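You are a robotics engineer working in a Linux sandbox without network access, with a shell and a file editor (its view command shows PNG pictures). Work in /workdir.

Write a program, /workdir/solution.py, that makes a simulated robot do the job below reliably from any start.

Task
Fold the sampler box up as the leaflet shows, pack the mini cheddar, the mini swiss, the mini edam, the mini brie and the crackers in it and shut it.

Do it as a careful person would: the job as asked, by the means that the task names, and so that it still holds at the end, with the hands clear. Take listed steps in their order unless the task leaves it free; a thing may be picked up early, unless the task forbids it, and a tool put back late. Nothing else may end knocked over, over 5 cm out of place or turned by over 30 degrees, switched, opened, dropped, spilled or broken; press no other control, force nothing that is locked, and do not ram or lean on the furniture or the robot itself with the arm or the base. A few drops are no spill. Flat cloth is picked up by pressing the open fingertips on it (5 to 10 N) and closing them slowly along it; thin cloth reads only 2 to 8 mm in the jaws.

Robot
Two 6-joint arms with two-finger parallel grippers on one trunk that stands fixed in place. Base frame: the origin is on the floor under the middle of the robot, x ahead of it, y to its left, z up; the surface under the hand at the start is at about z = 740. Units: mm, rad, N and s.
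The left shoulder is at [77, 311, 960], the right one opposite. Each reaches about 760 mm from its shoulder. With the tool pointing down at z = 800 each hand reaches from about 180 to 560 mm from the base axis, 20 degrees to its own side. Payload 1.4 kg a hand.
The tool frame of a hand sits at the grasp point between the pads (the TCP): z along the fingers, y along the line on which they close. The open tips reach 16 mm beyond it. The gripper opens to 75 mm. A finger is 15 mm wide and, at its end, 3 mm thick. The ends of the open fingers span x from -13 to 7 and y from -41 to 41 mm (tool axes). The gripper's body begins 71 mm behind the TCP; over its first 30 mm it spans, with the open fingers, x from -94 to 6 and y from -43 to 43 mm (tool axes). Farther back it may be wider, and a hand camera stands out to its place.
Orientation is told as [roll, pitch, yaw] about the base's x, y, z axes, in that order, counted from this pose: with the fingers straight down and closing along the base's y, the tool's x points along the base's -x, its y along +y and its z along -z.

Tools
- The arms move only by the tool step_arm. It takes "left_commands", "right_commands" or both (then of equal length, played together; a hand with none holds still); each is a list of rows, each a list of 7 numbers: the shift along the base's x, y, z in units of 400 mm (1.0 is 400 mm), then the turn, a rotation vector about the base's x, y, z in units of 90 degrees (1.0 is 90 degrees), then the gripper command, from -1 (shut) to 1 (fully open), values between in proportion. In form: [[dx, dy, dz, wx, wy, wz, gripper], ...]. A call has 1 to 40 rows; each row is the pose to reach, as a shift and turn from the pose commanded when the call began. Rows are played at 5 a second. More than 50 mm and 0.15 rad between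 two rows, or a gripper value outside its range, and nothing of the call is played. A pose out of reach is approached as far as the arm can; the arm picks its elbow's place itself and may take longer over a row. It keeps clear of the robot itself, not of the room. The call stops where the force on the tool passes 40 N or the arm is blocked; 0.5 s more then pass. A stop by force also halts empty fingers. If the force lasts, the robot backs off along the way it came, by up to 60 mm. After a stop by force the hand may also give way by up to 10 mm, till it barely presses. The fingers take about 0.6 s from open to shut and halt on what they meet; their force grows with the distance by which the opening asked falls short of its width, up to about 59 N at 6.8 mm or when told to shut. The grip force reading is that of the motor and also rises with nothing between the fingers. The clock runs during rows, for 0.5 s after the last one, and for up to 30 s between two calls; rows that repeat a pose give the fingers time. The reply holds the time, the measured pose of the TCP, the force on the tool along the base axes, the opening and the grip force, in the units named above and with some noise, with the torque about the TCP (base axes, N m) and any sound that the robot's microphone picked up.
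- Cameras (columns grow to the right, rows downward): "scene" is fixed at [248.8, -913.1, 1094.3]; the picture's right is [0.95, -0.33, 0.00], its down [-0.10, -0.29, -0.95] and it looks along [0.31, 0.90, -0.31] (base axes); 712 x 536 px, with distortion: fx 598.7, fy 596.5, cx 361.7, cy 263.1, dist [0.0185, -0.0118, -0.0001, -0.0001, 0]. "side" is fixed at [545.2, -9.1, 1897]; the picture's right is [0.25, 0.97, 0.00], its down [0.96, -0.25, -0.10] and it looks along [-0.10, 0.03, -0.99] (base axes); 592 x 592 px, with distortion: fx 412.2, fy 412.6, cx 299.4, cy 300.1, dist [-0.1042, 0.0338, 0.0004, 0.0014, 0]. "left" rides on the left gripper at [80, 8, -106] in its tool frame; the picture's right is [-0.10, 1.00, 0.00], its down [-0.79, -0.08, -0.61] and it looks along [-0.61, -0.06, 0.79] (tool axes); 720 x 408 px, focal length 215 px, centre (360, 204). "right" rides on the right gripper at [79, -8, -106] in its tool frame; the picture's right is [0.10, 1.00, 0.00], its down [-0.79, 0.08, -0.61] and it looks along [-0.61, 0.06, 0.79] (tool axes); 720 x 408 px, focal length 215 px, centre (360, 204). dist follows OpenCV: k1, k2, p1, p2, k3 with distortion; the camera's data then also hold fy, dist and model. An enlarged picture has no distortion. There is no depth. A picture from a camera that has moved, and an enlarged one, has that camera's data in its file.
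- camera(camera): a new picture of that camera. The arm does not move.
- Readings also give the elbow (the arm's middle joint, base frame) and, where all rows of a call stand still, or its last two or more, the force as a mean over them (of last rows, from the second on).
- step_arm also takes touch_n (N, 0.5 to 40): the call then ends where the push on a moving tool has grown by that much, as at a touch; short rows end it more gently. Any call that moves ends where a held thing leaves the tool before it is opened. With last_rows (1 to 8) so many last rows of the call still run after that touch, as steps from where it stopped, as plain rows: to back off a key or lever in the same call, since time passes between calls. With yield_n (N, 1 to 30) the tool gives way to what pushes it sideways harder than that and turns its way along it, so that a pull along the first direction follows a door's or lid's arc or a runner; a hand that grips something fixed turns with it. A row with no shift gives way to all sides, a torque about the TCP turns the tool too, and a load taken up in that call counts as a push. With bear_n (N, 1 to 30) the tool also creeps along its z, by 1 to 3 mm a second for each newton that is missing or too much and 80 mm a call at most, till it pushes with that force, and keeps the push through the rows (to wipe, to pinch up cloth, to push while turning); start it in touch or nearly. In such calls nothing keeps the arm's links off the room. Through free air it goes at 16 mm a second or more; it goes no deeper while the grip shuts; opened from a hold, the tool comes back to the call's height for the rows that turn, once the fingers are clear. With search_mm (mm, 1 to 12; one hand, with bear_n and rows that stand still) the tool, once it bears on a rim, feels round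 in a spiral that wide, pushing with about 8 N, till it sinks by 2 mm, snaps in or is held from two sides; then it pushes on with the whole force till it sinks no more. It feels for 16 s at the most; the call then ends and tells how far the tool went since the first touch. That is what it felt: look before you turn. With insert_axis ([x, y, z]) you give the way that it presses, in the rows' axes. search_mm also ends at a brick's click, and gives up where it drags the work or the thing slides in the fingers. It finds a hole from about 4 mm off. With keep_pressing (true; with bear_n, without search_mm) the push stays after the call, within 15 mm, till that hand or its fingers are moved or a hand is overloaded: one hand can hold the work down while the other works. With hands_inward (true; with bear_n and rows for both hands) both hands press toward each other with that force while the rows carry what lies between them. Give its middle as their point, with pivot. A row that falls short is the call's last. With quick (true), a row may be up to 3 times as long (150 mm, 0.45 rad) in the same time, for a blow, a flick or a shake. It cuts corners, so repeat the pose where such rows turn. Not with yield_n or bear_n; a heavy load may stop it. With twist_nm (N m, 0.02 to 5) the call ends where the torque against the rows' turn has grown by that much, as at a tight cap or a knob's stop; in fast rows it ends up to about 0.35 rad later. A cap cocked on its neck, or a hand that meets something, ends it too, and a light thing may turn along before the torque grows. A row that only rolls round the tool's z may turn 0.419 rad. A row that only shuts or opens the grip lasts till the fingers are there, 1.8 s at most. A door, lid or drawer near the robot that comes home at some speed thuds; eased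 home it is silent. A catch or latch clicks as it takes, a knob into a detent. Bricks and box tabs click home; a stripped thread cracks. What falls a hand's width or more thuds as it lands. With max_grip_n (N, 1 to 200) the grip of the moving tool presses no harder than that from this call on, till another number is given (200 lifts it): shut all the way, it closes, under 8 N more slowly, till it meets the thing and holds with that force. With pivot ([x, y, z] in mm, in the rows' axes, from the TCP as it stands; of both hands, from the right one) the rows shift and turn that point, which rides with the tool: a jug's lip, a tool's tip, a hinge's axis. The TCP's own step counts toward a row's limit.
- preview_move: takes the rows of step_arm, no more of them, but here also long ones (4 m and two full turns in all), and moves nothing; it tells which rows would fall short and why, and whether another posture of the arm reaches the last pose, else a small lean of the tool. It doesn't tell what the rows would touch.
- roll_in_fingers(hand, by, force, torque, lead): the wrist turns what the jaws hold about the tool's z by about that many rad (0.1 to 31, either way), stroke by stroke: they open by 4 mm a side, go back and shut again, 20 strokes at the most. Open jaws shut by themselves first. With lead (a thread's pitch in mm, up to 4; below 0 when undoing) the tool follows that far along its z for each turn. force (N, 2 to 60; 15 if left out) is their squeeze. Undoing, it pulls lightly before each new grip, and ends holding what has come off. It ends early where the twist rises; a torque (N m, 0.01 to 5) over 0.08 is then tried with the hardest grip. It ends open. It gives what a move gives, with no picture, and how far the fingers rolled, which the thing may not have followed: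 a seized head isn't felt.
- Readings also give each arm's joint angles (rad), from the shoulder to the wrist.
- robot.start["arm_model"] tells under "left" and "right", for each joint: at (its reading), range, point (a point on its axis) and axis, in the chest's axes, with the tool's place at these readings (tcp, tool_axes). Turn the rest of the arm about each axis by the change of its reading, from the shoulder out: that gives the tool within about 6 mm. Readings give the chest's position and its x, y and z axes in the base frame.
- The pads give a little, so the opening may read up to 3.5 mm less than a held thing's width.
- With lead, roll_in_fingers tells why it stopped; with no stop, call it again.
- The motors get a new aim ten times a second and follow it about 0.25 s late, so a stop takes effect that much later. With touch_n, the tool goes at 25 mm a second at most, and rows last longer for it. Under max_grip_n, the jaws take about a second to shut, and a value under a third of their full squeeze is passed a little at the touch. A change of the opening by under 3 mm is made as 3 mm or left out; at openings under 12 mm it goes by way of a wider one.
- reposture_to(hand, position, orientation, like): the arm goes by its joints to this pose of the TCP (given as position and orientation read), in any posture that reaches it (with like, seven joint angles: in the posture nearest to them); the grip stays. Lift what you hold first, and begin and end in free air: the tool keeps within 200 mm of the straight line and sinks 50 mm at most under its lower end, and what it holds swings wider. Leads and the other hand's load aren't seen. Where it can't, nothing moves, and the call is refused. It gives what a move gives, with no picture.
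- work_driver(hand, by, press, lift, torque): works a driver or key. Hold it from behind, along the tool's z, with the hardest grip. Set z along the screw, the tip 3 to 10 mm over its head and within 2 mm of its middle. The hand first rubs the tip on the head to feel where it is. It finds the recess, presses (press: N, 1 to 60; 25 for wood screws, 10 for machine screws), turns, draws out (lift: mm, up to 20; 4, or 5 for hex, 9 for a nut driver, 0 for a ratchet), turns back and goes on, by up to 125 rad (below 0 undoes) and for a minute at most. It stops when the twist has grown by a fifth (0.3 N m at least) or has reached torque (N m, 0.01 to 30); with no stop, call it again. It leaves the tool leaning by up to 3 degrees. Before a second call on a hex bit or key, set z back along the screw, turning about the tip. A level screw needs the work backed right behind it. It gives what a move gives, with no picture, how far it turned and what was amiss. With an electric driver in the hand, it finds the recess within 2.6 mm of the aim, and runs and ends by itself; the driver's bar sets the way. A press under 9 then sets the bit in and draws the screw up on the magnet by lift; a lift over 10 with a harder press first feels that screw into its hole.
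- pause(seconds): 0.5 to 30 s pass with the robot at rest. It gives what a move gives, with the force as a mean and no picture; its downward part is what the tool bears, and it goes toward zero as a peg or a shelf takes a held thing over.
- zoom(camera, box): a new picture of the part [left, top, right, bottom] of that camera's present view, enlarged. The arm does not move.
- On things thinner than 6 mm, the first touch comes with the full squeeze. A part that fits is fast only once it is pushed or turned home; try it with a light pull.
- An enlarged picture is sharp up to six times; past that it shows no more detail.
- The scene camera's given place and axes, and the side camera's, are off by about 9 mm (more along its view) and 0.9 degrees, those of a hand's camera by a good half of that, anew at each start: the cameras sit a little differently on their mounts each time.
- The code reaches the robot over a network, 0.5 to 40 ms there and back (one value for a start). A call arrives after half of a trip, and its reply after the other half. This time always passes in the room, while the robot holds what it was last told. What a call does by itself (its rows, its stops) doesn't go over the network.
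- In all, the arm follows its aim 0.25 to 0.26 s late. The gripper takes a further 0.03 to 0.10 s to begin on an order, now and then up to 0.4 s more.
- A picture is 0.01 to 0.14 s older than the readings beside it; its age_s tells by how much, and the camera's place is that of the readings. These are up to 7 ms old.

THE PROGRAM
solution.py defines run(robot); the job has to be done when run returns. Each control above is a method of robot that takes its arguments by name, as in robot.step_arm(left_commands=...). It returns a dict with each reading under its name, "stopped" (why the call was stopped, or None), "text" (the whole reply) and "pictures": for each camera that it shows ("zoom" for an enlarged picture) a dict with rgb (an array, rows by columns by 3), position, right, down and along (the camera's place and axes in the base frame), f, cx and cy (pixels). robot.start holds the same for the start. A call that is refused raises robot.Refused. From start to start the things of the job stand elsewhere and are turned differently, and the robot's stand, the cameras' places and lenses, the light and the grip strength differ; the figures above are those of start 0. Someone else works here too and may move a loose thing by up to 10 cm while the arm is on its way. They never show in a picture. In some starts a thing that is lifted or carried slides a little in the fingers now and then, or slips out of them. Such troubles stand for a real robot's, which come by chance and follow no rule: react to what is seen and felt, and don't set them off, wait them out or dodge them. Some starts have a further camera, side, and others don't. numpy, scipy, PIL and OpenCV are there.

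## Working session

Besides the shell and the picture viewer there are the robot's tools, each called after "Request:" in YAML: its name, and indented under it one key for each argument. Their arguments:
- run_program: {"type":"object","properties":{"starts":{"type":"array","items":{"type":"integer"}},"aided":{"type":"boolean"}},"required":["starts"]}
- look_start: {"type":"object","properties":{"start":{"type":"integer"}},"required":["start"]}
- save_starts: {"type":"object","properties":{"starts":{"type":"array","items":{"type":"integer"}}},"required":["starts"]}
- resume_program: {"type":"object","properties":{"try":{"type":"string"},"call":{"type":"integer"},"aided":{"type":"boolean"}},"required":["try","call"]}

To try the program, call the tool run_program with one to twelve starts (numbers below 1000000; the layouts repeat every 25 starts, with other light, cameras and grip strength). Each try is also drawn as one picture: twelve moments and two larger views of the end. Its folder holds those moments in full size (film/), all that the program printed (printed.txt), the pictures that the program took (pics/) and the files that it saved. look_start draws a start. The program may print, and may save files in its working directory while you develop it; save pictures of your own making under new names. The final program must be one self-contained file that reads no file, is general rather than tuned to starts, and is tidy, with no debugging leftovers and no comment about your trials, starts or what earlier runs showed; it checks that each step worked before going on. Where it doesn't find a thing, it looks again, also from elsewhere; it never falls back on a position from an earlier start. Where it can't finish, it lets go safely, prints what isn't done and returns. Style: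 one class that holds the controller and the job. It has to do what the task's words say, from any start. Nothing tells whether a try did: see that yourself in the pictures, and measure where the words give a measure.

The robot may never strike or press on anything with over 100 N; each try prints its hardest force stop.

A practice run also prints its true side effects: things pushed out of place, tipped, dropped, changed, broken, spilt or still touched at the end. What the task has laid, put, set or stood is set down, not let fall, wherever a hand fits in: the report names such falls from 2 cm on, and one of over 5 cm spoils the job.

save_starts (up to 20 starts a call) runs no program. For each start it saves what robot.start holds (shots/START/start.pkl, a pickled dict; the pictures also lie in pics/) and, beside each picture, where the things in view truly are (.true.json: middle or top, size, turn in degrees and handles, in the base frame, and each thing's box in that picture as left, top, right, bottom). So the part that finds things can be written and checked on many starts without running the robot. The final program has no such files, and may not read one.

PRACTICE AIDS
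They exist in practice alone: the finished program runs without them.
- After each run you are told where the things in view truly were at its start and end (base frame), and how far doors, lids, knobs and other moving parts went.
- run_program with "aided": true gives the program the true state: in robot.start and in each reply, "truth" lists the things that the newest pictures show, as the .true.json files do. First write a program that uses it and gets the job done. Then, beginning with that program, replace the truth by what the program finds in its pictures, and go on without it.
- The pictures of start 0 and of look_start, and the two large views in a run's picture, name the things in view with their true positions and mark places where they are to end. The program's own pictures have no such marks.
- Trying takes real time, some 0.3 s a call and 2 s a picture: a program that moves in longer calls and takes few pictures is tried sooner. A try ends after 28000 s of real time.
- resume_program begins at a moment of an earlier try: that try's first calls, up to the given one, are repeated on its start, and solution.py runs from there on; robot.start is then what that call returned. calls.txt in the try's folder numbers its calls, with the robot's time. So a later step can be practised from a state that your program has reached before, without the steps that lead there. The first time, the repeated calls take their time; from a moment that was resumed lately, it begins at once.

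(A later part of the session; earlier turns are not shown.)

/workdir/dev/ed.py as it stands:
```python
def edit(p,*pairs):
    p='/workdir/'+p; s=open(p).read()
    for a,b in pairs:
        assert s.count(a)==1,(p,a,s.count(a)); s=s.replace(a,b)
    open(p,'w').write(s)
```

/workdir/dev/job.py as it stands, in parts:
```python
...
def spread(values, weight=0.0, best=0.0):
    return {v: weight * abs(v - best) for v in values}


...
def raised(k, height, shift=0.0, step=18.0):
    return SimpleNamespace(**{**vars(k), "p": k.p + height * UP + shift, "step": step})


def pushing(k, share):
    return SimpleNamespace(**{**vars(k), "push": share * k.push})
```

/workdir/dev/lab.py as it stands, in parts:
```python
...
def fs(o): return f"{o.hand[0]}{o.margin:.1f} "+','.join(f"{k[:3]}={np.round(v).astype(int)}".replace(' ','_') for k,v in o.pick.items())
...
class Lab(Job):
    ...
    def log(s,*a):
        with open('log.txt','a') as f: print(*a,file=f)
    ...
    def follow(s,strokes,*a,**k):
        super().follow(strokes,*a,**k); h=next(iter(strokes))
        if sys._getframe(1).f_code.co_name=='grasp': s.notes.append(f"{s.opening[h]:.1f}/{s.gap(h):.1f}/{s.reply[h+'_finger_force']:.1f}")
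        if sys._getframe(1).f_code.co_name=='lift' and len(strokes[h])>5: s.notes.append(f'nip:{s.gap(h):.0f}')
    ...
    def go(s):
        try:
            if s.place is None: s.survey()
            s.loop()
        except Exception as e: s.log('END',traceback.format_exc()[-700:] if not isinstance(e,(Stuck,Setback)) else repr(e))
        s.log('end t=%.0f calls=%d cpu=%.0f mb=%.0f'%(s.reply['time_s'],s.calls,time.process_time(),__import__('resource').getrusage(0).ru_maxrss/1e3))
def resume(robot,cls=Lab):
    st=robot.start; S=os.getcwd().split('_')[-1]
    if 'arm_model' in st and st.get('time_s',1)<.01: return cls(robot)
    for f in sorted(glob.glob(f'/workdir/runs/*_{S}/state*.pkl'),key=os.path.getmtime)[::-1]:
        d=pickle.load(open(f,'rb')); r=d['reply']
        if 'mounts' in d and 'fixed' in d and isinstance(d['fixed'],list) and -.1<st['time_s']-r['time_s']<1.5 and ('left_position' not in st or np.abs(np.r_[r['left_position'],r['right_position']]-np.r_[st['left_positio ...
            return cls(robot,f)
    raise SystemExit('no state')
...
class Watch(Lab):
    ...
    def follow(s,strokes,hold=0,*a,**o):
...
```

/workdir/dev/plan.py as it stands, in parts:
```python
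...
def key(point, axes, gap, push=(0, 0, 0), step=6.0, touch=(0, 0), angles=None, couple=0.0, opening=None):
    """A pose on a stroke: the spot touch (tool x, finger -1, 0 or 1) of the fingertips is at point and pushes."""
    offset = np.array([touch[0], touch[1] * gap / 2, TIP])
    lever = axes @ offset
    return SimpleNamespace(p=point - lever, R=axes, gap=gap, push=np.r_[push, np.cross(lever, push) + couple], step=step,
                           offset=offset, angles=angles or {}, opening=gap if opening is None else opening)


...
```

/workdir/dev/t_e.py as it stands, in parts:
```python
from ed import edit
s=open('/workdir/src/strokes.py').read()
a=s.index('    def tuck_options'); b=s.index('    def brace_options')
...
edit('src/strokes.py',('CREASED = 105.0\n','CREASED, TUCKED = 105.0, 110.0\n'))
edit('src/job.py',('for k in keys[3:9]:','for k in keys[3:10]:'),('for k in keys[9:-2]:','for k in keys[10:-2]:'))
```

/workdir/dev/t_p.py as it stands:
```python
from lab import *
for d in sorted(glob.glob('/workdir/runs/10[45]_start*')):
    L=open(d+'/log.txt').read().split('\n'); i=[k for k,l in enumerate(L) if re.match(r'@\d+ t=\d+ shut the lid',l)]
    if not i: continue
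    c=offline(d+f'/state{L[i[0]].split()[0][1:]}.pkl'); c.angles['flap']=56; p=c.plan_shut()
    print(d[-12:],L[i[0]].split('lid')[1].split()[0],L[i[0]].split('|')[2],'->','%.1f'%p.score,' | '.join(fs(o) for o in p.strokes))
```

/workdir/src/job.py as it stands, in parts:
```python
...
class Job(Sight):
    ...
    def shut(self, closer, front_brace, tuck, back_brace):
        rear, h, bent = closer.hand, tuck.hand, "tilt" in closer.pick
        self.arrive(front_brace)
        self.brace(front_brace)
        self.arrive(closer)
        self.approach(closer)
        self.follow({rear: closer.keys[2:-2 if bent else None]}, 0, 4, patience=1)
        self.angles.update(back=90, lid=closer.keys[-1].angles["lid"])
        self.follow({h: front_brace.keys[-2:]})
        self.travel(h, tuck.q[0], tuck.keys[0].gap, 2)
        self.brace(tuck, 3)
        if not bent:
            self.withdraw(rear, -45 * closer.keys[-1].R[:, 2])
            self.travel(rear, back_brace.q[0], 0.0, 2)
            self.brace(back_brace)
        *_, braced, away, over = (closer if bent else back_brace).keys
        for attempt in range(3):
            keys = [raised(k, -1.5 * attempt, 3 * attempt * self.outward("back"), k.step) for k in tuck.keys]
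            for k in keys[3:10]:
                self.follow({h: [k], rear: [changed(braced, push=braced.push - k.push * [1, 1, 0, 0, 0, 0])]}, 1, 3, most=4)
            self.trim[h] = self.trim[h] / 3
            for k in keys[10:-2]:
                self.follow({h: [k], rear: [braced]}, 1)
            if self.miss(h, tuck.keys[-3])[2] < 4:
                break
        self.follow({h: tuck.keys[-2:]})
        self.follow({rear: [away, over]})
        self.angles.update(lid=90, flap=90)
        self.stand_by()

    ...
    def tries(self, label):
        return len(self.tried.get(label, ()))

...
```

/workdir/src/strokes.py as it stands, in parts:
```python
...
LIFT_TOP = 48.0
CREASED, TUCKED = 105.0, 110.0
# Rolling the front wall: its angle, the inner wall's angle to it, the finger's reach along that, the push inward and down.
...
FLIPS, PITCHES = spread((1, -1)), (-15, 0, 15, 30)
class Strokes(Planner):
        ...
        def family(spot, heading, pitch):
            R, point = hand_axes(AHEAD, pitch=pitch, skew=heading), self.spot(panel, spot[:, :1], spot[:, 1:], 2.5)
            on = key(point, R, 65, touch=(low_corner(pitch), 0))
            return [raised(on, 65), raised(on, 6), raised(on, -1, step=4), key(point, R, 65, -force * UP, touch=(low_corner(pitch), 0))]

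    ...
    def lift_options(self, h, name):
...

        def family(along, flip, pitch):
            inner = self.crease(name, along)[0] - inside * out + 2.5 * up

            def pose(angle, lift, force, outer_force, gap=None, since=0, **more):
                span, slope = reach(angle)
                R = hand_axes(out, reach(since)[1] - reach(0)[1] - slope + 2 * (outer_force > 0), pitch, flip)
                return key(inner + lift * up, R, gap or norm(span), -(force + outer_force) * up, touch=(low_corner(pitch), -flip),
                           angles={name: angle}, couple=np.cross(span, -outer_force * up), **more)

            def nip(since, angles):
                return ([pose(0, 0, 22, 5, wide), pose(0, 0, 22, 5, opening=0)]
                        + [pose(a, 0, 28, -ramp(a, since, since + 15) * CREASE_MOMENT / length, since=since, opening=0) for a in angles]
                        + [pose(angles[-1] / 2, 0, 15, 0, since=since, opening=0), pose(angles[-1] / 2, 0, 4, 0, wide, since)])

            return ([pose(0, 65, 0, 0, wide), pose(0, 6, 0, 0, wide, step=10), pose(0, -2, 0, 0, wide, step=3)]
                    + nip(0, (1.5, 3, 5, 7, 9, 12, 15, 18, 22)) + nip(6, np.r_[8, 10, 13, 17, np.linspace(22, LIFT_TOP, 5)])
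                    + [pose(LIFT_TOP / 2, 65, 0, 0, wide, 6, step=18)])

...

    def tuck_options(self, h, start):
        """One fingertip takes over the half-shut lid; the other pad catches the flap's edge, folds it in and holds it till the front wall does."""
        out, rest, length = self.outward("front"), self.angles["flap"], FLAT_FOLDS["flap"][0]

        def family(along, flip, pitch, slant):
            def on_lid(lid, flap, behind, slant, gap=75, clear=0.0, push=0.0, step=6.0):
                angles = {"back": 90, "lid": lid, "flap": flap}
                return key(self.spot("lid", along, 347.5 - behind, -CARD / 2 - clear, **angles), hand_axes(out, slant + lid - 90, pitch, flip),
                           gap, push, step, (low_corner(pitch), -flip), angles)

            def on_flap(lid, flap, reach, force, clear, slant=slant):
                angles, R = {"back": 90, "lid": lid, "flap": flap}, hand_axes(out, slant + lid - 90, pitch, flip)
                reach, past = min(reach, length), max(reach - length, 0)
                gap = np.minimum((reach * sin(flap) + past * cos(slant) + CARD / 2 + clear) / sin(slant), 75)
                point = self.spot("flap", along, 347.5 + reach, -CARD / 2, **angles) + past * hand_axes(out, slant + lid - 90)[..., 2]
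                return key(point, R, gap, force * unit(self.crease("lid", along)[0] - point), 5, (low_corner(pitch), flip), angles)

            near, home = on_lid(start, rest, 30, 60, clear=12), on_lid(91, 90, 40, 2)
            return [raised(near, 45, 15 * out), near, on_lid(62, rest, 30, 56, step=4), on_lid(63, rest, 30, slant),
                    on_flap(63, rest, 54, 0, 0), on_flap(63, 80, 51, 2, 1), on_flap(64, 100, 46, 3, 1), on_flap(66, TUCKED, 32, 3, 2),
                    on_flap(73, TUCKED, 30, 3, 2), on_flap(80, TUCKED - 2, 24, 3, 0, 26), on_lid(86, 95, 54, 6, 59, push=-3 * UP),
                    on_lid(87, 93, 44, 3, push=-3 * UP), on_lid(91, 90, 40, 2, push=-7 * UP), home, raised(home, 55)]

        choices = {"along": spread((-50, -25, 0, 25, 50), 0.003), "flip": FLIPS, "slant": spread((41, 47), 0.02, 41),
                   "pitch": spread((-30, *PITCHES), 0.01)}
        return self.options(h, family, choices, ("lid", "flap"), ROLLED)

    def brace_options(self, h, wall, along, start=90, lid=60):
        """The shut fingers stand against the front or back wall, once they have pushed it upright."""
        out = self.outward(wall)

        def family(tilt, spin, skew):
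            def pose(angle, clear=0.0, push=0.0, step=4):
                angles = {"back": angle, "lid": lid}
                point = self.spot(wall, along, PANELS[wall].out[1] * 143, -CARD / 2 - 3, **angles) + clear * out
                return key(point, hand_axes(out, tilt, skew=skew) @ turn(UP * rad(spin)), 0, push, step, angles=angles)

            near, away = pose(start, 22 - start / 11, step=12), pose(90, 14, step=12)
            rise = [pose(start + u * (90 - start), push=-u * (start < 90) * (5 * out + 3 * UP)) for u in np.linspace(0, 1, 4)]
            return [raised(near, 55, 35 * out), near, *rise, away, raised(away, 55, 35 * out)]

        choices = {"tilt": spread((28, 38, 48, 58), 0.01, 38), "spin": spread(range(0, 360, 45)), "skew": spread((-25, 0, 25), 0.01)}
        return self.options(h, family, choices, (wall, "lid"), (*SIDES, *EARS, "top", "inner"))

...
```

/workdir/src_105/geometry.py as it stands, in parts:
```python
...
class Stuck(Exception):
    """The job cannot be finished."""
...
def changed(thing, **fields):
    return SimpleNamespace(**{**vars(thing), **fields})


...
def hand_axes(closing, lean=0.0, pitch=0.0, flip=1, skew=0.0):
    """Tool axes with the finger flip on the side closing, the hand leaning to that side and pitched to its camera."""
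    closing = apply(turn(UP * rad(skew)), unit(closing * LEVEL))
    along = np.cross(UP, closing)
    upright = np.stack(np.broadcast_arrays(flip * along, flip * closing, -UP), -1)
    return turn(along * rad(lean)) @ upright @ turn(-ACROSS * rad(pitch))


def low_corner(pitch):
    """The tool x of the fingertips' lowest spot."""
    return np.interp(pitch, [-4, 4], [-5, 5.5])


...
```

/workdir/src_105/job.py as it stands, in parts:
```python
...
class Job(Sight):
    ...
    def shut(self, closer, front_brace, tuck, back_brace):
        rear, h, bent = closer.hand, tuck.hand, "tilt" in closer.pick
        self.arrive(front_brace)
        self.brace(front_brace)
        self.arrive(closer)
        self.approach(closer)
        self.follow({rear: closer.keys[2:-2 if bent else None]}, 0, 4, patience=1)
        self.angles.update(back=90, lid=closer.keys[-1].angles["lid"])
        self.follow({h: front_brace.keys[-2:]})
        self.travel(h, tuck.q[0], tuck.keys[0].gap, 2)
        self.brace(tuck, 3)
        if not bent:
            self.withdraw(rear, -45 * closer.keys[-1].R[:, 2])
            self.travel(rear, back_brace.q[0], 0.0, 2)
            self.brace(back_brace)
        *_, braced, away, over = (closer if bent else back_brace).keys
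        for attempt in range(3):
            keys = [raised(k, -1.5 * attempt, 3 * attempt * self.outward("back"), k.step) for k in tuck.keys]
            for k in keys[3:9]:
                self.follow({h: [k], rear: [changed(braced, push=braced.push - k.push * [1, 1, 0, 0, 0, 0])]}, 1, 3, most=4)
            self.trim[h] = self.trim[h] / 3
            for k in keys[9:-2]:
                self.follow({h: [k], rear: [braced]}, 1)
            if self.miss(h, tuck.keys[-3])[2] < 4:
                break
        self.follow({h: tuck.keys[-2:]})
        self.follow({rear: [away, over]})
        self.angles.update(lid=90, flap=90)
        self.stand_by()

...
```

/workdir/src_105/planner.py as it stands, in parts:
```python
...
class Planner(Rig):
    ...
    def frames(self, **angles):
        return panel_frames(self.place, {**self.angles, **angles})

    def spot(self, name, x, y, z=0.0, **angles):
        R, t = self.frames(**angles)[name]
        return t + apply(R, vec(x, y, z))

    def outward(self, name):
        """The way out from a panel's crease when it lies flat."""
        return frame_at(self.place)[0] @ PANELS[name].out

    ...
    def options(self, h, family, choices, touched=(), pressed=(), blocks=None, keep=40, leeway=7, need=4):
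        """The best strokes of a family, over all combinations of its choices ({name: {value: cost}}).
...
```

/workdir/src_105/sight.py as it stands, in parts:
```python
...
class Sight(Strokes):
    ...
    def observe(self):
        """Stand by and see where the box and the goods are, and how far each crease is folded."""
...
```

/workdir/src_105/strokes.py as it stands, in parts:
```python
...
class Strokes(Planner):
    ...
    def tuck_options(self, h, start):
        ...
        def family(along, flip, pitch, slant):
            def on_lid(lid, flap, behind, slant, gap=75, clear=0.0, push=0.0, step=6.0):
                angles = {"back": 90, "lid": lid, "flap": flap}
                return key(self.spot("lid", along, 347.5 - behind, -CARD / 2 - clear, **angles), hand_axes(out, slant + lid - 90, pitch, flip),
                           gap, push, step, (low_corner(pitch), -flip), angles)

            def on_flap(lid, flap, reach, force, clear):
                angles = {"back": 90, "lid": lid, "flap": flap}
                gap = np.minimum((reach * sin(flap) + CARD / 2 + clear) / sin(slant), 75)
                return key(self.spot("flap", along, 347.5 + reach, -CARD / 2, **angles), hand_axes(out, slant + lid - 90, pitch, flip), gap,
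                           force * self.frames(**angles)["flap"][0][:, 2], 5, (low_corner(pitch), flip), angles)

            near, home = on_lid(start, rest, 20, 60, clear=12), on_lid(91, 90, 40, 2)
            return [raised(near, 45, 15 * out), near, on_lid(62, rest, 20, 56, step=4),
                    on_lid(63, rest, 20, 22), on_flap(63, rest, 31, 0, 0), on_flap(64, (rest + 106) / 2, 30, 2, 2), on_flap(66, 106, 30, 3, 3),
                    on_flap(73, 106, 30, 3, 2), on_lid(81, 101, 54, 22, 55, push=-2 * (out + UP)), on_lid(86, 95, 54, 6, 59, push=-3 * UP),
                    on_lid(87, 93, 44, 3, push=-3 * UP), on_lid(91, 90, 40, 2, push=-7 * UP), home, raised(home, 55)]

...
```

```bash
cd /workdir/dev; python - <<'E'
from ed import edit
edit('src/strokes.py',('on_lid(start, rest, 30, 60, clear=12)','on_lid(start, rest, 20, 60, clear=12)'),('on_lid(62, rest, 30, 56, step=4), on_lid(63, rest, 30, slant)','on_lid(62, rest, 20, 56, step=4), on_lid(63, rest, 26, slant)'))
E
python t_p.py | cut -c1-150; cd ..; cat > solution.py <<'E'
import sys; sys.path.insert(0,'/workdir/dev')
from lab import *
class W(Watch):
    watch=('shut',); chunk=20; cams=(); names=('back','lid','flap'); span=150
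    around=staticmethod(lambda s: s.spot('base',0,-30,60))
def run(robot):
    c=resume(robot,W); c.stop_after=lambda s: s.tries('shut the lid')>=1; c.go(); c.observe()
E
```

```text
104_start251 3.5  l2.1 alo=50,fli=1,sla=36,pit=15  -> 3.5 r1.3 alo=-62,fli=-1,ske=0,lea=45,pit=0 | l2.7 til=38,spi=315,ske=0 | l2.1 alo=50,fli=1,sla=4
104_start255 3.2  l1.7 alo=-25,fli=1,sla=36,pit=0  -> 3.5 r1.7 alo=62,fli=-1,ske=0,lea=55,pit=20 | l2.5 til=38,spi=0,ske=0 | l1.7 alo=-50,fli=1,sla=41
104_start256 3.2  l1.4 alo=50,fli=1,sla=36,pit=15  -> 3.2 r2.0 alo=-62,fli=-1,ske=0,lea=55,pit=20 | l5.1 til=48,spi=0,ske=0 | l1.4 alo=50,fli=1,sla=41
104_start258 2.8  l1.2 alo=-50,fli=1,sla=36,pit=0  -> 2.8 r1.7 alo=62,fli=-1,ske=-20,lea=45,pit=0 | l3.5 til=38,spi=315,ske=0 | l1.8 alo=-50,fli=1,sla
104_start259 2.7  l1.2 alo=25,fli=1,sla=36,pit=30  -> 3.0 r1.8 alo=62,fli=-1,ske=-20,lea=55,pit=0 | l3.4 til=38,spi=315,ske=0 | l2.2 alo=-50,fli=1,sla
104_start260 2.8  l1.0 alo=25,fli=1,sla=36,pit=30  -> 2.8 r2.0 alo=-62,fli=-1,ske=0,lea=55,pit=20 | l5.0 til=48,spi=0,ske=0 | l1.0 alo=25,fli=1,sla=41
105_start253 2.8  l1.1 alo=25,fli=1,sla=36,pit=30  -> 3.0 r1.5 alo=62,fli=-1,ske=0,lea=45,pit=20 | l3.5 til=38,spi=315,ske=0 | l2.1 alo=-50,fli=1,sla=
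105_start261 3.5  l1.2 alo=-50,fli=1,sla=36,pit=0  -> 3.5 r1.4 alo=62,fli=-1,ske=0,lea=45,pit=20 | l3.3 til=38,spi=315,ske=0 | l2.3 alo=-50,fli=1,sla=
105_start262 2.7  l0.9 alo=25,fli=1,sla=36,pit=30  -> 3.3 r1.7 alo=62,fli=-1,ske=-20,lea=45,pit=0 | l3.5 til=38,spi=315,ske=0 | l2.0 alo=-50,fli=1,sla
105_start263 3.2  l1.4 alo=50,fli=1,sla=36,pit=15  -> 3.3 r2.0 alo=-62,fli=-1,ske=0,lea=55,pit=20 | l4.6 til=38,spi=315,ske=0 | l1.4 alo=50,fli=1,sla=
105_start265 3.3  l1.5 alo=50,fli=1,sla=36,pit=30  -> 3.4 r1.4 alo=-62,fli=-1,ske=0,lea=55,pit=0 | l1.6 til=38,spi=0,ske=0 | l1.5 alo=50,fli=1,sla=41,
105_start266 3.5  l1.1 alo=-50,fli=1,sla=36,pit=0  -> 3.5 r1.5 alo=62,fli=-1,ske=0,lea=45,pit=20 | l3.1 til=38,spi=315,ske=0 | l2.1 alo=-50,fli=1,sla=
105_start267 2.3  r1.2 alo=-25,fli=-1,sla=36,pit=30  -> 2.3 l2.0 alo=62,fli=1,ske=0,lea=55,pit=20 | r4.7 til=48,spi=180,ske=0 | r1.2 alo=-25,fli=-1,sl
105_start268 2.5  l1.0 alo=50,fli=1,sla=36,pit=30  -> 2.5 r2.0 alo=-62,fli=-1,ske=0,lea=55,pit=20 | l4.9 til=48,spi=315,ske=0 | l1.0 alo=50,fli=1,sla=
105_start270 3.4  l1.2 alo=-50,fli=1,sla=36,pit=0  -> 3.2 r1.9 alo=-62,fli=-1,ske=0,lea=55,pit=20 | l4.6 til=38,spi=315,ske=0 | l1.4 alo=50,fli=1,sla=
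105_start273 3.0  l0.9 alo=-25,fli=1,sla=36,pit=0  -> 3.5 r1.8 alo=62,fli=-1,ske=0,lea=55,pit=20 | l3.2 til=38,spi=0,ske=0 | l1.8 alo=-50,fli=1,sla=41
```

Request:
resume_program:
  try: "105_start253"
  call: 2229
  aided: true

```text
start 253: the program ran to its end; ended at 1878 s after 196 calls; force stops 0; side effects: none; picture: runs/107_start253/film.png
truly, at the start (base frame, mm): sampler box middle [441.0, -62.0, 741.0], turned -166.0 degrees; mini cheddar middle [425.0, 234.0, 751.0], turned -41.0 degrees; sampler box inside top [441.0, -63.0, 743.0], turned -166.0 degrees; mini swiss middle [297.0, -288.0, 751.0], turned -74.0 degrees; mini edam middle [635.0, 233.0, 751.0], turned -65.0 degrees; mini brie middle [505.0, 339.0, 751.0], turned -116.0 degrees; crackers middle [574.0, -518.0, 751.0], turned -179.0 degrees; sampler box right back ear middle [353.0, -216.0, 741.0], turned to 0.0 degrees (shut 90.0, open 0.0); sampler box back wall middle [473.0, -186.0, 741.0], turned to -0.0 degrees (shut 90.0, open 0.0); sampler box right lid wing middle [395.0, -336.0, 741.0], turned to 0.0 degrees (shut 90.0, open 0.0); sampler box right side middle [322.0, -92.0, 741.0], turned to 0.0 degrees (shut 90.0, open 0.0); sampler box lid middle [503.0, -305.0, 741.0], turned to 0.0 degrees (shut 90.0, open 0.0); sampler box inner wall middle [395.0, 120.0, 741.0], turned to 0.0 degrees (shut 90.0, open 0.0); sampler box right front ear middle [290.0, 32.0, 741.0], turned to -0.0 degrees (shut 90.0, open 0.0); sampler box wall top middle [402.0, 92.0, 741.0], turned to -0.0 degrees (shut 90.0, open 0.0); sampler box front wall middle [409.0, 63.0, 741.0], turned to -0.0 degrees (shut 90.0, open 0.0)
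truly, at the end (base frame, mm): sampler box middle [403.0, 54.0, 741.0], turned -173.0 degrees; mini cheddar middle [413.0, 47.0, 754.0], turned 6.0 degrees; sampler box inside top [403.0, 52.0, 743.0], turned -173.0 degrees; mini swiss middle [355.0, 90.0, 754.0], turned -171.0 degrees; mini edam middle [438.0, 101.0, 754.0], turned 6.0 degrees; mini brie middle [445.0, 7.0, 754.0], turned 7.0 degrees; crackers middle [371.0, -6.0, 754.0], turned -170.0 degrees; sampler box wall top middle [391.0, 152.0, 795.0], turned to 81.9 degrees (shut 90.0, open 0.0); sampler box front wall middle [390.0, 155.0, 768.0], turned to 89.5 degrees (shut 90.0, open 0.0); sampler box inner wall middle [391.0, 148.0, 769.0], turned to 97.2 degrees (shut 90.0, open 0.0); sampler box lid flap middle [392.0, 144.0, 766.0], turned to 87.6 degrees (shut 90.0, open 0.0); sampler box left front ear middle [458.0, 160.0, 768.0], turned to 89.6 degrees (shut 90.0, open 0.0); sampler box right back ear middle [348.0, -52.0, 768.0], turned to 89.6 degrees (shut 90.0, open 0.0); sampler box lid middle [404.0, 48.0, 791.0], turned to 92.5 degrees (shut 90.0, open 0.0); sampler box right side middle [307.0, 42.0, 768.0], turned to 89.5 degrees (shut 90.0, open 0.0); sampler box right lid wing middle [314.0, 40.0, 770.0], turned to 94.5 degrees (shut 90.0, open 0.0)
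truly, parts that move: sampler box right back ear turns from 90 (shut) to 0 (open) degrees: 0 at the start, 0 to 90 on the way, 89.6 at the end; sampler box back wall turns from 90 (shut) to 0 (open) degrees: -0 at the start, -0 to 90.5 on the way, 89.4 at the end; sampler box right lid wing turns from 90 (shut) to 0 (open) degrees: 0 at the start, 0 to 94.5 on the way, 94.5 at the end; sampler box right side turns from 90 (shut) to 0 (open) degrees: 0 at the start, 0 to 89.5 on the way, 89.5 at the end; sampler box lid turns from 90 (shut) to 0 (open) degrees: 0 at the start, -1.2 to 92.5 on the way, 92.5 at the end; sampler box inner wall turns from 90 (shut) to 0 (open) degrees: 0 at the start, 0 to 97.9 on the way, 97.2 at the end; sampler box right front ear turns from 90 (shut) to 0 (open) degrees: -0 at the start, -0 to 89.6 on the way, 89.6 at the end; sampler box wall top turns from 90 (shut) to 0 (open) degrees: -0 at the start, -0 to 82 on the way, 81.9 at the end
```

```bash
cd /workdir; cut -c1-200 runs/107_start253/log.txt
```

```text
   -> [fix l [0 5 0]] 36.0/49.0/0.1 36.0/39.9/6.1
     goods: WRONG brie [-8.8  0.9  0.4]
@2229 t=1767 shut the lid 3.0 r1.5 alo=62,fli=-1,ske=0,lea=45,pit=20 | l3.4 til=38,spi=315,ske=0 | l2.0 alo=-50,fli=1,sla=41,pit=0 | r4.6 til=38,spi=180,ske=0
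     2284 want back=91 lid=58 | flap=55 lid=60 box [0.9 2.1 0.6] miss [-2.2 -3.8  4.3] F [-0.3  1.6  1.8] gap 75.0/0
     2287 want back=90 lid=60 | flap=55 lid=60 box [0.9 2.1 0.6] miss [-2.7  3.   1.5] F [ 0.   0.8 -1.7] gap 0.0/0
     2328 want back=90 lid=63 flap=55 | flap=56 back=90 lid=61 box [0.9 1.1 0.6] miss [-3.5  3.3  5.4] F [ 4.  -0.1  0. ] gap 75.0/0
     2331 want back=90 lid=63 flap=55 | flap=56 back=90 lid=62 box [0.9 1.1 0.6] miss [-2.3 -2.9  3.4] F [ 3.9 -0.8 -0.3] gap 69.0/0
     2336 want back=90 lid=63 flap=80 | flap=56 back=85 lid=69 box [0.9 1.1 0.6] miss [-1.4 -4.8  4.4] F [ 4.4 -7.1  4.8] gap 75.0/0
     2341 want back=90 lid=64 flap=100 | flap=62 back=84 lid=68 box [0.9 1.1 0.6] miss [ -0.4 -10.6  11.5] F [  1.2 -11.6  10.4] gap 74.7/7
     2344 want back=90 lid=66 flap=110 | back=85 flap=98 lid=62 box [0.9 1.1 0.6] miss [-2.  18.3  4. ] F [-0.9 -1.7  3.1] gap 74.2/2
     2351 want back=90 lid=73 flap=110 | back=90 flap=106 lid=65 box [ 2.8 -9.9  1.6] miss [ 0.7 10.7 -3.1] F [-3.4  1.9  1.1] gap 74.5/3
     2356 want back=90 lid=80 flap=108 | back=90 flap=105 lid=82 box [ 2.8 -9.9  1.6] miss [ 0.4 -1.4 -6. ] F [ 2.4 -0.9  1.5] gap 74.4/3
     2359 want back=90 lid=86 flap=95 | back=90 flap=90 lid=90 box [ 2.8 -9.9  1.6] miss [ 1.1 -3.2 -7.7] F [ 2.4 -0.5  2.7] gap 61.9/1
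     2362 want back=90 lid=87 flap=93 | back=90 flap=89 lid=91 box [  0.7 -23.9   4.6] miss [ 1.4  2.7 -8.2] F [-4.2  4.3  2.1] gap 75.0/0
     2365 want back=90 lid=91 flap=90 | back=90 flap=89 lid=91 box [  0.7 -23.9   4.6] miss [1.3 6.7 6.3] F [-2.6  5.7 11. ] gap 74.5/0
     2374 want back=90 lid=63 flap=55 | back=90 lid=91 flap=89 box [  0.7 -28.9   5.6] miss [-1.   3.7  9.3] F [ 0.6 -0.5 -0.7] gap 75.0/0
     2377 want back=90 lid=63 flap=55 | back=90 lid=91 flap=89 box [  0.7 -28.9   5.6] miss [ 1.2 -1.1  4.2] F [ 3.9 -2.2 -0.4] gap 69.1/0
     2382 want back=90 lid=63 flap=80 | back=90 lid=91 flap=89 box [  0.7 -28.9   5.6] miss [-2.6  5.4 -1.6] F [ 3.2 -1.1 -1.7] gap 75.0/0
     2385 want back=90 lid=64 flap=100 | back=90 lid=91 flap=89 box [  0.7 -28.9   5.6] miss [ 5.7 11.1  0.2] F [ 0.4 -0.4  1.3] gap 72.0/0
     2388 want back=90 lid=66 flap=110 | back=90 lid=91 flap=89 box [  0.7 -28.9   5.6] miss [ 2.4  2.3 -3.3] F [-2.8  1.1  0. ] gap 49.9/0
     2393 want back=90 lid=73 flap=110 | back=90 lid=91 flap=89 box [  0.7 -28.9   5.6] miss [-0.5  0.8  1.3] F [-2.6  0.3 -0.3] gap 49.0/0
     2398 want back=90 lid=80 flap=108 | back=90 lid=91 flap=89 box [  0.7 -28.9   5.6] miss [-2.5  0.1  3.8] F [ 4.1 -2.3  0. ] gap 55.9/0
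     2401 want back=90 lid=86 flap=95 | lid=92 back=90 flap=88 box [  0.7 -28.9   5.6] miss [ 2.5 -4.4 -8.7] F [ 5.2 -1.8  1. ] gap 58.9/0
     2404 want back=90 lid=87 flap=93 | back=90 lid=92 flap=88 box [  0.7 -29.9   5.6] miss [ 4.7 -3.3 -8.8] F [-3.5  2.5  0.7] gap 75.0/0
     2407 want back=90 lid=91 flap=90 | back=90 flap=88 lid=92 box [  0.7 -29.9   5.6] miss [4.  0.2 1.8] F [-2.8  3.1  8.4] gap 74.8/0
     2410 want back=90 lid=91 flap=90 | back=89 lid=92 flap=88 box [  1.7 -32.9   6.6] miss [-2.9 -1.3  0.5] F [ 0.1  0.6 -0.3] gap 75.0/0
     2413 want back=90 lid=60 | lid=92 flap=88 back=89 box [  1.7 -32.9   6.6] miss [-1.4 13.1 -4.8] F [ 0.2 -0.3 -0.6] gap 0.0/0
end t=1876 calls=2417 cpu=4 mb=259
   -> (401,51,187) off [-1.  32.   6.2] back=90 lid=89 flap=48 w+=75 be-=82 w-=86 TRUE flap=88 TRUE be+=90 TRUE w+=94
```

```bash
cd /workdir/dev; python - <<'E'
from ed import edit
s=open('/workdir/src/strokes.py').read()
a=s.index('            return [raised(near, 45, 15 * out), near, on_lid(62'); b=s.index('        return self.options(h, family, choices, ("lid", "flap"), ROLLED)')
new='''            return [raised(near, 45, 15 * out), near, on_lid(62, rest, 20, 56, step=4), on_lid(63, rest, 28, 39),
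                    on_flap(63, rest, 54, 39, 0, 0), on_flap(63, 68, 54, 46, 2, 1), on_flap(63, 80, 54, 53, 3, 1), on_flap(63, 94, 53, 55, 3, 1),
                    on_flap(66, TUCKED, 32, 40, 3, 2), on_flap(73, TUCKED, 30, 36, 3, 2), on_flap(80, TUCKED - 2, 24, 26, 3, 0),
                    on_lid(86, 95, 54, 6, 59, push=-3 * UP), on_lid(87, 93, 44, 3, push=-3 * UP), on_lid(91, 90, 40, 2, push=-7 * UP),
                    home, raised(home, 55)]

        choices = {"along": spread((-50, -25, 0, 25, 50), 0.003), "flip": FLIPS, "pitch": spread((-30, *PITCHES), 0.01)}
'''
open('/workdir/src/strokes.py','w').write(s[:a]+new+s[b:])
edit('src/strokes.py',('def on_flap(lid, flap, reach, force, clear, slant=slant):','def on_flap(lid, flap, reach, slant, force, clear):'),('def family(along, flip, pitch, slant):','def family(along, flip, pitch):'),
 ('gap = np.minimum((reach * sin(flap) + past * cos(slant) + CARD / 2 + clear) / sin(slant), 75)','gap = min((reach * sin(flap) + past * cos(slant) + CARD / 2 + clear) / sin(slant), 75)'))
edit('src/job.py',('for k in keys[3:10]:','for k in keys[3:11]:'),('for k in keys[10:-2]:','for k in keys[11:-2]:'),(']}, 1, 3, most=4)',']}, 1, 3, most=4, max_grip_n=200)'))
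E
python t_p.py | cut -c1-13,52-190
```

```text
104_start251 -> 3.5 r1.3 alo=-62,fli=-1,ske=0,lea=45,pit=0 | l2.7 til=38,spi=315,ske=0 | l2.1 alo=50,fli=1,pit=15 | r2.5 til=38,spi=135,ske=0
104_start255 -> 3.5 r1.7 alo=62,fli=-1,ske=0,lea=55,pit=20 | l2.5 til=38,spi=0,ske=0 | l1.7 alo=-50,fli=1,pit=0 | r4.6 til=38,spi=225,ske=0
104_start256 -> 3.2 r2.0 alo=-62,fli=-1,ske=0,lea=55,pit=20 | l5.1 til=48,spi=0,ske=0 | l1.4 alo=50,fli=1,pit=15 | r3.3 til=38,spi=180,ske=0
104_start258 -> 2.8 r1.7 alo=62,fli=-1,ske=-20,lea=45,pit=0 | l3.5 til=38,spi=315,ske=0 | l1.8 alo=-50,fli=1,pit=0 | r4.6 til=38,spi=180,ske=0
104_start259 -> 3.0 r1.8 alo=62,fli=-1,ske=-20,lea=55,pit=0 | l3.4 til=38,spi=315,ske=0 | l2.2 alo=-50,fli=1,pit=0 | r4.6 til=38,spi=180,ske=0
104_start260 -> 2.8 r2.0 alo=-62,fli=-1,ske=0,lea=55,pit=20 | l5.0 til=48,spi=0,ske=0 | l1.0 alo=25,fli=1,pit=30 | r4.1 til=38,spi=180,ske=0
105_start253 -> 3.0 r1.5 alo=62,fli=-1,ske=0,lea=45,pit=20 | l3.5 til=38,spi=315,ske=0 | l2.1 alo=-50,fli=1,pit=0 | r4.6 til=38,spi=180,ske=0
105_start261 -> 3.5 r1.4 alo=62,fli=-1,ske=0,lea=45,pit=20 | l3.3 til=38,spi=315,ske=0 | l2.3 alo=-50,fli=1,pit=0 | r4.6 til=38,spi=180,ske=0
105_start262 -> 3.3 r1.7 alo=62,fli=-1,ske=-20,lea=45,pit=0 | l3.5 til=38,spi=315,ske=0 | l2.0 alo=-50,fli=1,pit=0 | r4.6 til=38,spi=180,ske=0
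105_start263 -> 3.3 r2.0 alo=-62,fli=-1,ske=0,lea=55,pit=20 | l4.6 til=38,spi=315,ske=0 | l1.4 alo=50,fli=1,pit=15 | r3.4 til=38,spi=180,ske=0
105_start265 -> 3.4 r1.4 alo=-62,fli=-1,ske=0,lea=55,pit=0 | l1.6 til=38,spi=0,ske=0 | l1.5 alo=50,fli=1,pit=30 | r2.6 til=38,spi=135,ske=0
105_start266 -> 3.5 r1.5 alo=62,fli=-1,ske=0,lea=45,pit=20 | l3.1 til=38,spi=315,ske=0 | l2.1 alo=-50,fli=1,pit=0 | r4.6 til=38,spi=180,ske=0
105_start267   -> 2.3 l2.0 alo=62,fli=1,ske=0,lea=55,pit=20 | r4.7 til=48,spi=180,ske=0 | r1.2 alo=-25,fli=-1,pit=30 | l4.6 til=38,spi=315,ske=0
105_start268 -> 2.5 r2.0 alo=-62,fli=-1,ske=0,lea=55,pit=20 | l4.9 til=48,spi=315,ske=0 | l1.0 alo=50,fli=1,pit=30 | r4.1 til=38,spi=180,ske=0
105_start270 -> 3.2 r1.9 alo=-62,fli=-1,ske=0,lea=55,pit=20 | l4.6 til=38,spi=315,ske=0 | l1.4 alo=50,fli=1,pit=15 | r3.3 til=38,spi=180,ske=0
105_start273 -> 3.5 r1.8 alo=62,fli=-1,ske=0,lea=55,pit=20 | l3.2 til=38,spi=0,ske=0 | l1.8 alo=-50,fli=1,pit=0 | r4.6 til=38,spi=180,ske=0
```

Request:
resume_program:
  try: "105_start253"
  call: 2229
  aided: true

```text
start 253: the program ran to its end; ended at 1873 s after 169 calls; force stops 0; side effects: none; picture: runs/108_start253/film.png
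truly, at the start (base frame, mm): sampler box middle [441.0, -62.0, 741.0], turned -166.0 degrees; mini cheddar middle [425.0, 234.0, 751.0], turned -41.0 degrees; sampler box inside top [441.0, -63.0, 743.0], turned -166.0 degrees; mini swiss middle [297.0, -288.0, 751.0], turned -74.0 degrees; mini edam middle [635.0, 233.0, 751.0], turned -65.0 degrees; mini brie middle [505.0, 339.0, 751.0], turned -116.0 degrees; crackers middle [574.0, -518.0, 751.0], turned -179.0 degrees; sampler box right back ear middle [353.0, -216.0, 741.0], turned to 0.0 degrees (shut 90.0, open 0.0); sampler box back wall middle [473.0, -186.0, 741.0], turned to -0.0 degrees (shut 90.0, open 0.0); sampler box right lid wing middle [395.0, -336.0, 741.0], turned to 0.0 degrees (shut 90.0, open 0.0); sampler box right side middle [322.0, -92.0, 741.0], turned to 0.0 degrees (shut 90.0, open 0.0); sampler box lid middle [503.0, -305.0, 741.0], turned to 0.0 degrees (shut 90.0, open 0.0); sampler box inner wall middle [395.0, 120.0, 741.0], turned to 0.0 degrees (shut 90.0, open 0.0); sampler box right front ear middle [290.0, 32.0, 741.0], turned to -0.0 degrees (shut 90.0, open 0.0); sampler box wall top middle [402.0, 92.0, 741.0], turned to -0.0 degrees (shut 90.0, open 0.0); sampler box front wall middle [409.0, 63.0, 741.0], turned to -0.0 degrees (shut 90.0, open 0.0)
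truly, at the end (base frame, mm): sampler box middle [405.0, 32.0, 741.0], turned -179.0 degrees; mini cheddar middle [414.0, 26.0, 754.0], turned 0.0 degrees; sampler box inside top [405.0, 30.0, 743.0], turned -179.0 degrees; mini swiss middle [362.0, 74.0, 754.0], turned -178.0 degrees; mini edam middle [445.0, 76.0, 754.0], turned 0.0 degrees; mini brie middle [443.0, -18.0, 754.0], turned 1.0 degrees; crackers middle [367.0, -24.0, 754.0], turned -177.0 degrees; sampler box wall top middle [404.0, 130.0, 795.0], turned to 81.3 degrees (shut 90.0, open 0.0); sampler box lid flap middle [404.0, 122.0, 786.0], turned to 90.0 degrees (shut 90.0, open 0.0); sampler box front wall middle [404.0, 134.0, 768.0], turned to 89.5 degrees (shut 90.0, open 0.0); sampler box inner wall middle [404.0, 127.0, 769.0], turned to 97.9 degrees (shut 90.0, open 0.0); sampler box left front ear middle [471.0, 131.0, 768.0], turned to 89.6 degrees (shut 90.0, open 0.0); sampler box right back ear middle [339.0, -67.0, 768.0], turned to 89.4 degrees (shut 90.0, open 0.0); sampler box back wall middle [406.0, -71.0, 768.0], turned to 87.4 degrees (shut 90.0, open 0.0); sampler box right lid wing middle [314.0, 28.0, 781.0], turned to 93.7 degrees (shut 90.0, open 0.0); sampler box right side middle [308.0, 31.0, 768.0], turned to 89.4 degrees (shut 90.0, open 0.0)
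truly, parts that move: sampler box right back ear turns from 90 (shut) to 0 (open) degrees: 0 at the start, 0 to 90 on the way, 89.4 at the end; sampler box back wall turns from 90 (shut) to 0 (open) degrees: -0 at the start, -0 to 90.5 on the way, 87.4 at the end; sampler box right lid wing turns from 90 (shut) to 0 (open) degrees: 0 at the start, 0 to 94.5 on the way, 93.7 at the end; sampler box right side turns from 90 (shut) to 0 (open) degrees: 0 at the start, 0 to 89.4 on the way, 89.4 at the end; sampler box lid turns from 90 (shut) to 0 (open) degrees: 0 at the start, -1.2 to 91.5 on the way, 88.6 at the end; sampler box inner wall turns from 90 (shut) to 0 (open) degrees: 0 at the start, 0 to 97.9 on the way, 97.9 at the end; sampler box right front ear turns from 90 (shut) to 0 (open) degrees: -0 at the start, -0 to 89.6 on the way, 89.6 at the end; sampler box wall top turns from 90 (shut) to 0 (open) degrees: -0 at the start, -0 to 81.3 on the way, 81.3 at the end
```

```bash
cd /workdir; cut -c1-200 runs/108_start253/log.txt | head -22
```

```text
   -> [fix l [0 5 0]] 36.0/49.0/0.1 36.0/39.9/6.1
     goods: WRONG brie [-8.8  0.9  0.4]
@2229 t=1767 shut the lid 3.0 r1.5 alo=62,fli=-1,ske=0,lea=45,pit=20 | l3.4 til=38,spi=315,ske=0 | l2.0 alo=-50,fli=1,pit=0 | r4.6 til=38,spi=180,ske=0
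     2286 want back=91 lid=58 | flap=55 lid=60 box [0.9 2.1 1.6] miss [-1.6 -1.5  2. ] F [0.3 1.7 0.7] gap 75.0/0
     2289 want back=90 lid=60 | flap=55 lid=60 box [0.9 2.1 1.6] miss [-1.1  2.7 -0.4] F [-0.8  0.3 -1.2] gap 0.0/0
     2334 want back=90 lid=63 flap=55 | flap=55 back=90 lid=64 box [0.9 2.1 1.6] miss [-0.9  1.5 -2.2] F [ 4.3 -0.3 -0.5] gap 75.0/0 [settle 3]
     2337 want back=90 lid=63 flap=55 | back=90 flap=55 lid=64 box [0.9 2.1 1.6] miss [ 0.2 -1.8 -0.8] F [ 2.7 -0.6 -0.6] gap 72.0/1
     2340 want back=90 lid=63 flap=68 | flap=68 back=90 lid=62 box [0.9 2.1 1.6] miss [0.4 3.4 0.8] F [-4.   0.6  1.1] gap 69.3/0
     2343 want back=90 lid=63 flap=80 | flap=80 back=90 lid=62 box [0.9 1.1 0.6] miss [0.4 4.9 1.7] F [-3.4 -0.3  1.8] gap 64.0/2
     2346 want back=90 lid=63 flap=94 | flap=82 back=88 lid=62 box [0.9 1.1 0.6] miss [-0.3  6.1  8. ] F [ 0.2 -2.5  4.2] gap 62.5/6
     2349 want back=90 lid=66 flap=110 | flap=96 back=84 lid=52 box [0.9 1.1 0.6] miss [-0.8 32.4 38.8] F [ 3.  -3.6  9.8] gap 54.9/20
     2360 want back=90 lid=73 flap=110 | flap=93 back=82 lid=60 box [0.9 1.1 0.6] miss [-1.2 27.1 40.7] F [-0.2 -8.1 17.6] gap 57.4/29
     2373 want back=90 lid=80 flap=108 | flap=138 back=90 lid=68 box [ 0.8 -9.9  0.6] miss [ 3.5 23.6 15.2] F [ 2.1 -2.5  9.4] gap 56.4/10 [2364 STOP row 3 (left): held thing left tool]
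     2376 want back=90 lid=86 flap=95 | flap=134 back=85 lid=69 box [-0.2 -8.9  0.6] miss [ 3.8 34.4 41.2] F [ 3.3 -3.  13.2] gap 60.8/17
     2379 want back=90 lid=87 flap=93 | flap=89 back=90 lid=92 box [ -0.2 -10.9   0.6] miss [  4.6  -2.  -10.9] F [0.2 1.1 2.8] gap 73.6/0
     2382 want back=90 lid=91 flap=90 | flap=89 back=90 lid=92 box [ -0.2 -10.9   0.6] miss [ 4.2  2.  -0.6] F [-2.7  2.9  8.8] gap 73.8/0
     2385 want back=90 lid=91 flap=90 | back=87 flap=90 lid=89 box [ -0.2 -10.9   0.6] miss [  1.7  -3.6 -12.5] F [ 0.3  0.1 -1.1] gap 73.6/0
     2388 want back=90 lid=60 | flap=90 lid=89 back=87 box [ -0.2 -10.9   0.6] miss [-4.2  3.9  3.7] F [-0.5 -1.  -0.8] gap 0.0/0
end t=1873 calls=2394 cpu=4 mb=258
   -> (403,29,180) off [ 1.5  9.5 -0.2] back=88 lid=88 flap=71 be+=78 w+=75 be-=80 w-=88 TRUE flap=90 TRUE be+=89 TRUE w+=94
```

```bash
cd /workdir/dev; python - <<'E'
from ed import edit
s=open('/workdir/src/strokes.py').read()
a=s.index('    def tuck_options'); b=s.index('    def brace_options')
new='''    def tuck_options(self, h, start):
        """One fingertip takes over the half-shut lid; the other folds the flap in and holds it till the front wall does."""
        out, rest = self.outward("front"), self.angles["flap"]

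        def family(along, flip, pitch):
            def on_lid(lid, flap, behind, slant, gap=75, clear=0.0, push=0.0, step=6.0):
                angles = {"back": 90, "lid": lid, "flap": flap}
                return key(self.spot("lid", along, 347.5 - behind, -CARD / 2 - clear, **angles), hand_axes(out, slant + lid - 90, pitch, flip),
                           gap, push, step, (low_corner(pitch), -flip), angles)

            def on_flap(lid, flap, reach, force, clear, slant=36):
                angles = {"back": 90, "lid": lid, "flap": flap}
                gap = (reach * sin(flap) + CARD / 2 + clear) / sin(slant)
                return key(self.spot("flap", along, 347.5 + reach, -CARD / 2, **angles), hand_axes(out, slant + lid - 90, pitch, flip), gap,
                           force * self.frames(**angles)["flap"][0][:, 2], 5, (low_corner(pitch), flip), angles)

            near, home = on_lid(start, rest, 20, 60, clear=12), on_lid(91, 90, 40, 2)
            return [raised(near, 45, 15 * out), near, on_lid(62, rest, 20, 56, step=4), on_lid(63, rest, 20, 22), on_flap(63, rest, 33, 0, 0),
                    on_flap(64, (rest + TUCKED) / 2, 32, 2, 2), on_flap(66, TUCKED, 31, 3, 3), on_flap(73, TUCKED, 30, 3, 2),
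                    on_flap(80, TUCKED - 2, 24, 3, 0, 26), on_lid(86, 95, 54, 6, 59, push=-3 * UP), on_lid(87, 93, 44, 3, push=-3 * UP),
                    on_lid(91, 90, 40, 2, push=-7 * UP), home, raised(home, 55)]

        choices = {"along": spread((-50, -25, 0, 25, 50), 0.003), "flip": FLIPS, "pitch": spread(self.tuck_pitches, 0.01)}
        return self.options(h, family, choices, ("lid", "flap"), ROLLED)

    tuck_pitches = (-15, 0, 15)

'''
open('/workdir/src/strokes.py','w').write(s[:a]+new+s[b:])
edit('src/strokes.py',('105.0, 110.0','105.0, 108.0'))
edit('src/job.py',('for k in keys[3:11]:','for k in keys[3:9]:'),('for k in keys[11:-2]:','for k in keys[9:-2]:'))
E
python t_p.py | cut -c1-13,52-190; cd ..; cat > solution.py <<'E'
import sys; sys.path.insert(0,'/workdir/dev')
from lab import *
class W(Watch):
    watch=('shut','trial'); chunk=20; cams=(); names=('back','lid','flap'); span=150
    around=staticmethod(lambda s: s.spot('base',0,-30,60))
    def brace(s,stroke,last=-2):
        super().brace(stroke,last); s.n=getattr(s,'n',0)+1
        if s.n==3: s.trial(stroke)
    def trial(s,back):
        h='left'; rear='right'; braced=back.keys[-3]; s.angles.update(lid=58)
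        for along,pitch in ((-50,0),(-25,0),(0,0),(0,15),(25,15),(50,15),(25,22),(25,30),(0,0)):
            s.tuck_pitches=(pitch,); o=[o for o in s.tuck_options(h,58) if o.pick['along']==along and o.pick['flip']==1]
            if not o: s.log('none',along,pitch); continue
            s.log(fs(o[0])); keys=o[0].keys
            Lab.follow(s,{h:[keys[3]]},1,3,most=4,max_grip_n=200)
            for k in keys[4:7]: s.follow({h:[k],rear:[changed(braced,push=braced.push-k.push*[1,1,0,0,0,0])]},1,3,most=4,max_grip_n=200)
            s.trim[h]=s.trim[h]*0
            Lab.follow(s,{h:[pushing(keys[5],0),keys[4],keys[3]],rear:[braced]},1,3,most=4)
        raise Stuck('trial over')
def run(robot):
    c=resume(robot,W); c.stop_after=lambda s: s.tries('shut the lid')>=1; c.go()
E
```

```text
104_start251 -> 3.5 r1.3 alo=-62,fli=-1,ske=0,lea=45,pit=0 | l2.7 til=38,spi=315,ske=0 | l2.1 alo=50,fli=1,pit=15 | r2.5 til=38,spi=135,ske=0
104_start255 -> 3.2 r1.7 alo=62,fli=-1,ske=0,lea=55,pit=20 | l2.5 til=38,spi=0,ske=0 | l1.7 alo=-25,fli=1,pit=0 | r4.6 til=38,spi=180,ske=0
104_start256 -> 3.2 r2.0 alo=-62,fli=-1,ske=0,lea=55,pit=20 | l5.1 til=48,spi=0,ske=0 | l1.4 alo=50,fli=1,pit=15 | r3.3 til=38,spi=180,ske=0
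104_start258 -> 2.8 r1.7 alo=62,fli=-1,ske=-20,lea=45,pit=0 | l3.5 til=38,spi=315,ske=0 | l1.2 alo=-50,fli=1,pit=0 | r4.6 til=38,spi=180,ske=0
104_start259 -> 2.3 r1.5 alo=62,fli=-1,ske=0,lea=45,pit=0 | l3.4 til=38,spi=315,ske=0 | l0.8 alo=-50,fli=1,pit=0 | r4.6 til=38,spi=180,ske=0
104_start260 -> 2.6 r1.8 alo=-62,fli=-1,ske=-20,lea=55,pit=0 | l5.0 til=48,spi=0,ske=0 | l1.3 alo=50,fli=1,pit=15 | r3.0 til=38,spi=180,ske=0
105_start253 -> 2.3 r1.5 alo=62,fli=-1,ske=0,lea=45,pit=20 | l3.5 til=38,spi=315,ske=0 | l0.7 alo=-50,fli=1,pit=0 | r4.6 til=38,spi=180,ske=0
105_start261 -> 3.5 r1.4 alo=62,fli=-1,ske=0,lea=45,pit=20 | l3.3 til=38,spi=315,ske=0 | l1.2 alo=-50,fli=1,pit=0 | r4.6 til=38,spi=180,ske=0
105_start262 -> 1.9 r1.7 alo=62,fli=-1,ske=-20,lea=45,pit=0 | l3.5 til=38,spi=315,ske=0 | l0.7 alo=-50,fli=1,pit=0 | r4.6 til=38,spi=180,ske=0
105_start263 -> 3.2 r2.0 alo=-62,fli=-1,ske=0,lea=55,pit=20 | l4.6 til=38,spi=315,ske=0 | l1.4 alo=50,fli=1,pit=15 | r3.4 til=38,spi=180,ske=0
105_start265 -> 0.6 r1.4 alo=-62,fli=-1,ske=0,lea=55,pit=0 | l1.6 til=38,spi=0,ske=0 | l2.1 alo=50,fli=1,pit=15 | r3.1 til=38,spi=225,ske=0
105_start266 -> 3.5 r1.5 alo=62,fli=-1,ske=0,lea=45,pit=20 | l3.1 til=38,spi=315,ske=0 | l1.1 alo=-50,fli=1,pit=0 | r4.6 til=38,spi=180,ske=0
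105_start267   -> 2.0 l1.6 alo=-62,fli=1,ske=0,lea=45,pit=0 | r3.8 til=48,spi=225,ske=0 | r0.6 alo=50,fli=-1,pit=0 | l4.6 til=38,spi=315,ske=0
105_start268 -> 0.8 r2.0 alo=-62,fli=-1,ske=0,lea=55,pit=20 | l4.9 til=48,spi=315,ske=0 | l2.1 alo=50,fli=1,pit=15 | r4.1 til=38,spi=180,ske=0
105_start270 -> 3.2 r1.9 alo=-62,fli=-1,ske=0,lea=55,pit=20 | l4.6 til=38,spi=315,ske=0 | l1.4 alo=50,fli=1,pit=15 | r3.3 til=38,spi=180,ske=0
105_start273 -> 3.0 r1.8 alo=62,fli=-1,ske=0,lea=55,pit=20 | l3.2 til=38,spi=0,ske=0 | l0.9 alo=-25,fli=1,pit=0 | r4.6 til=38,spi=180,ske=0
```

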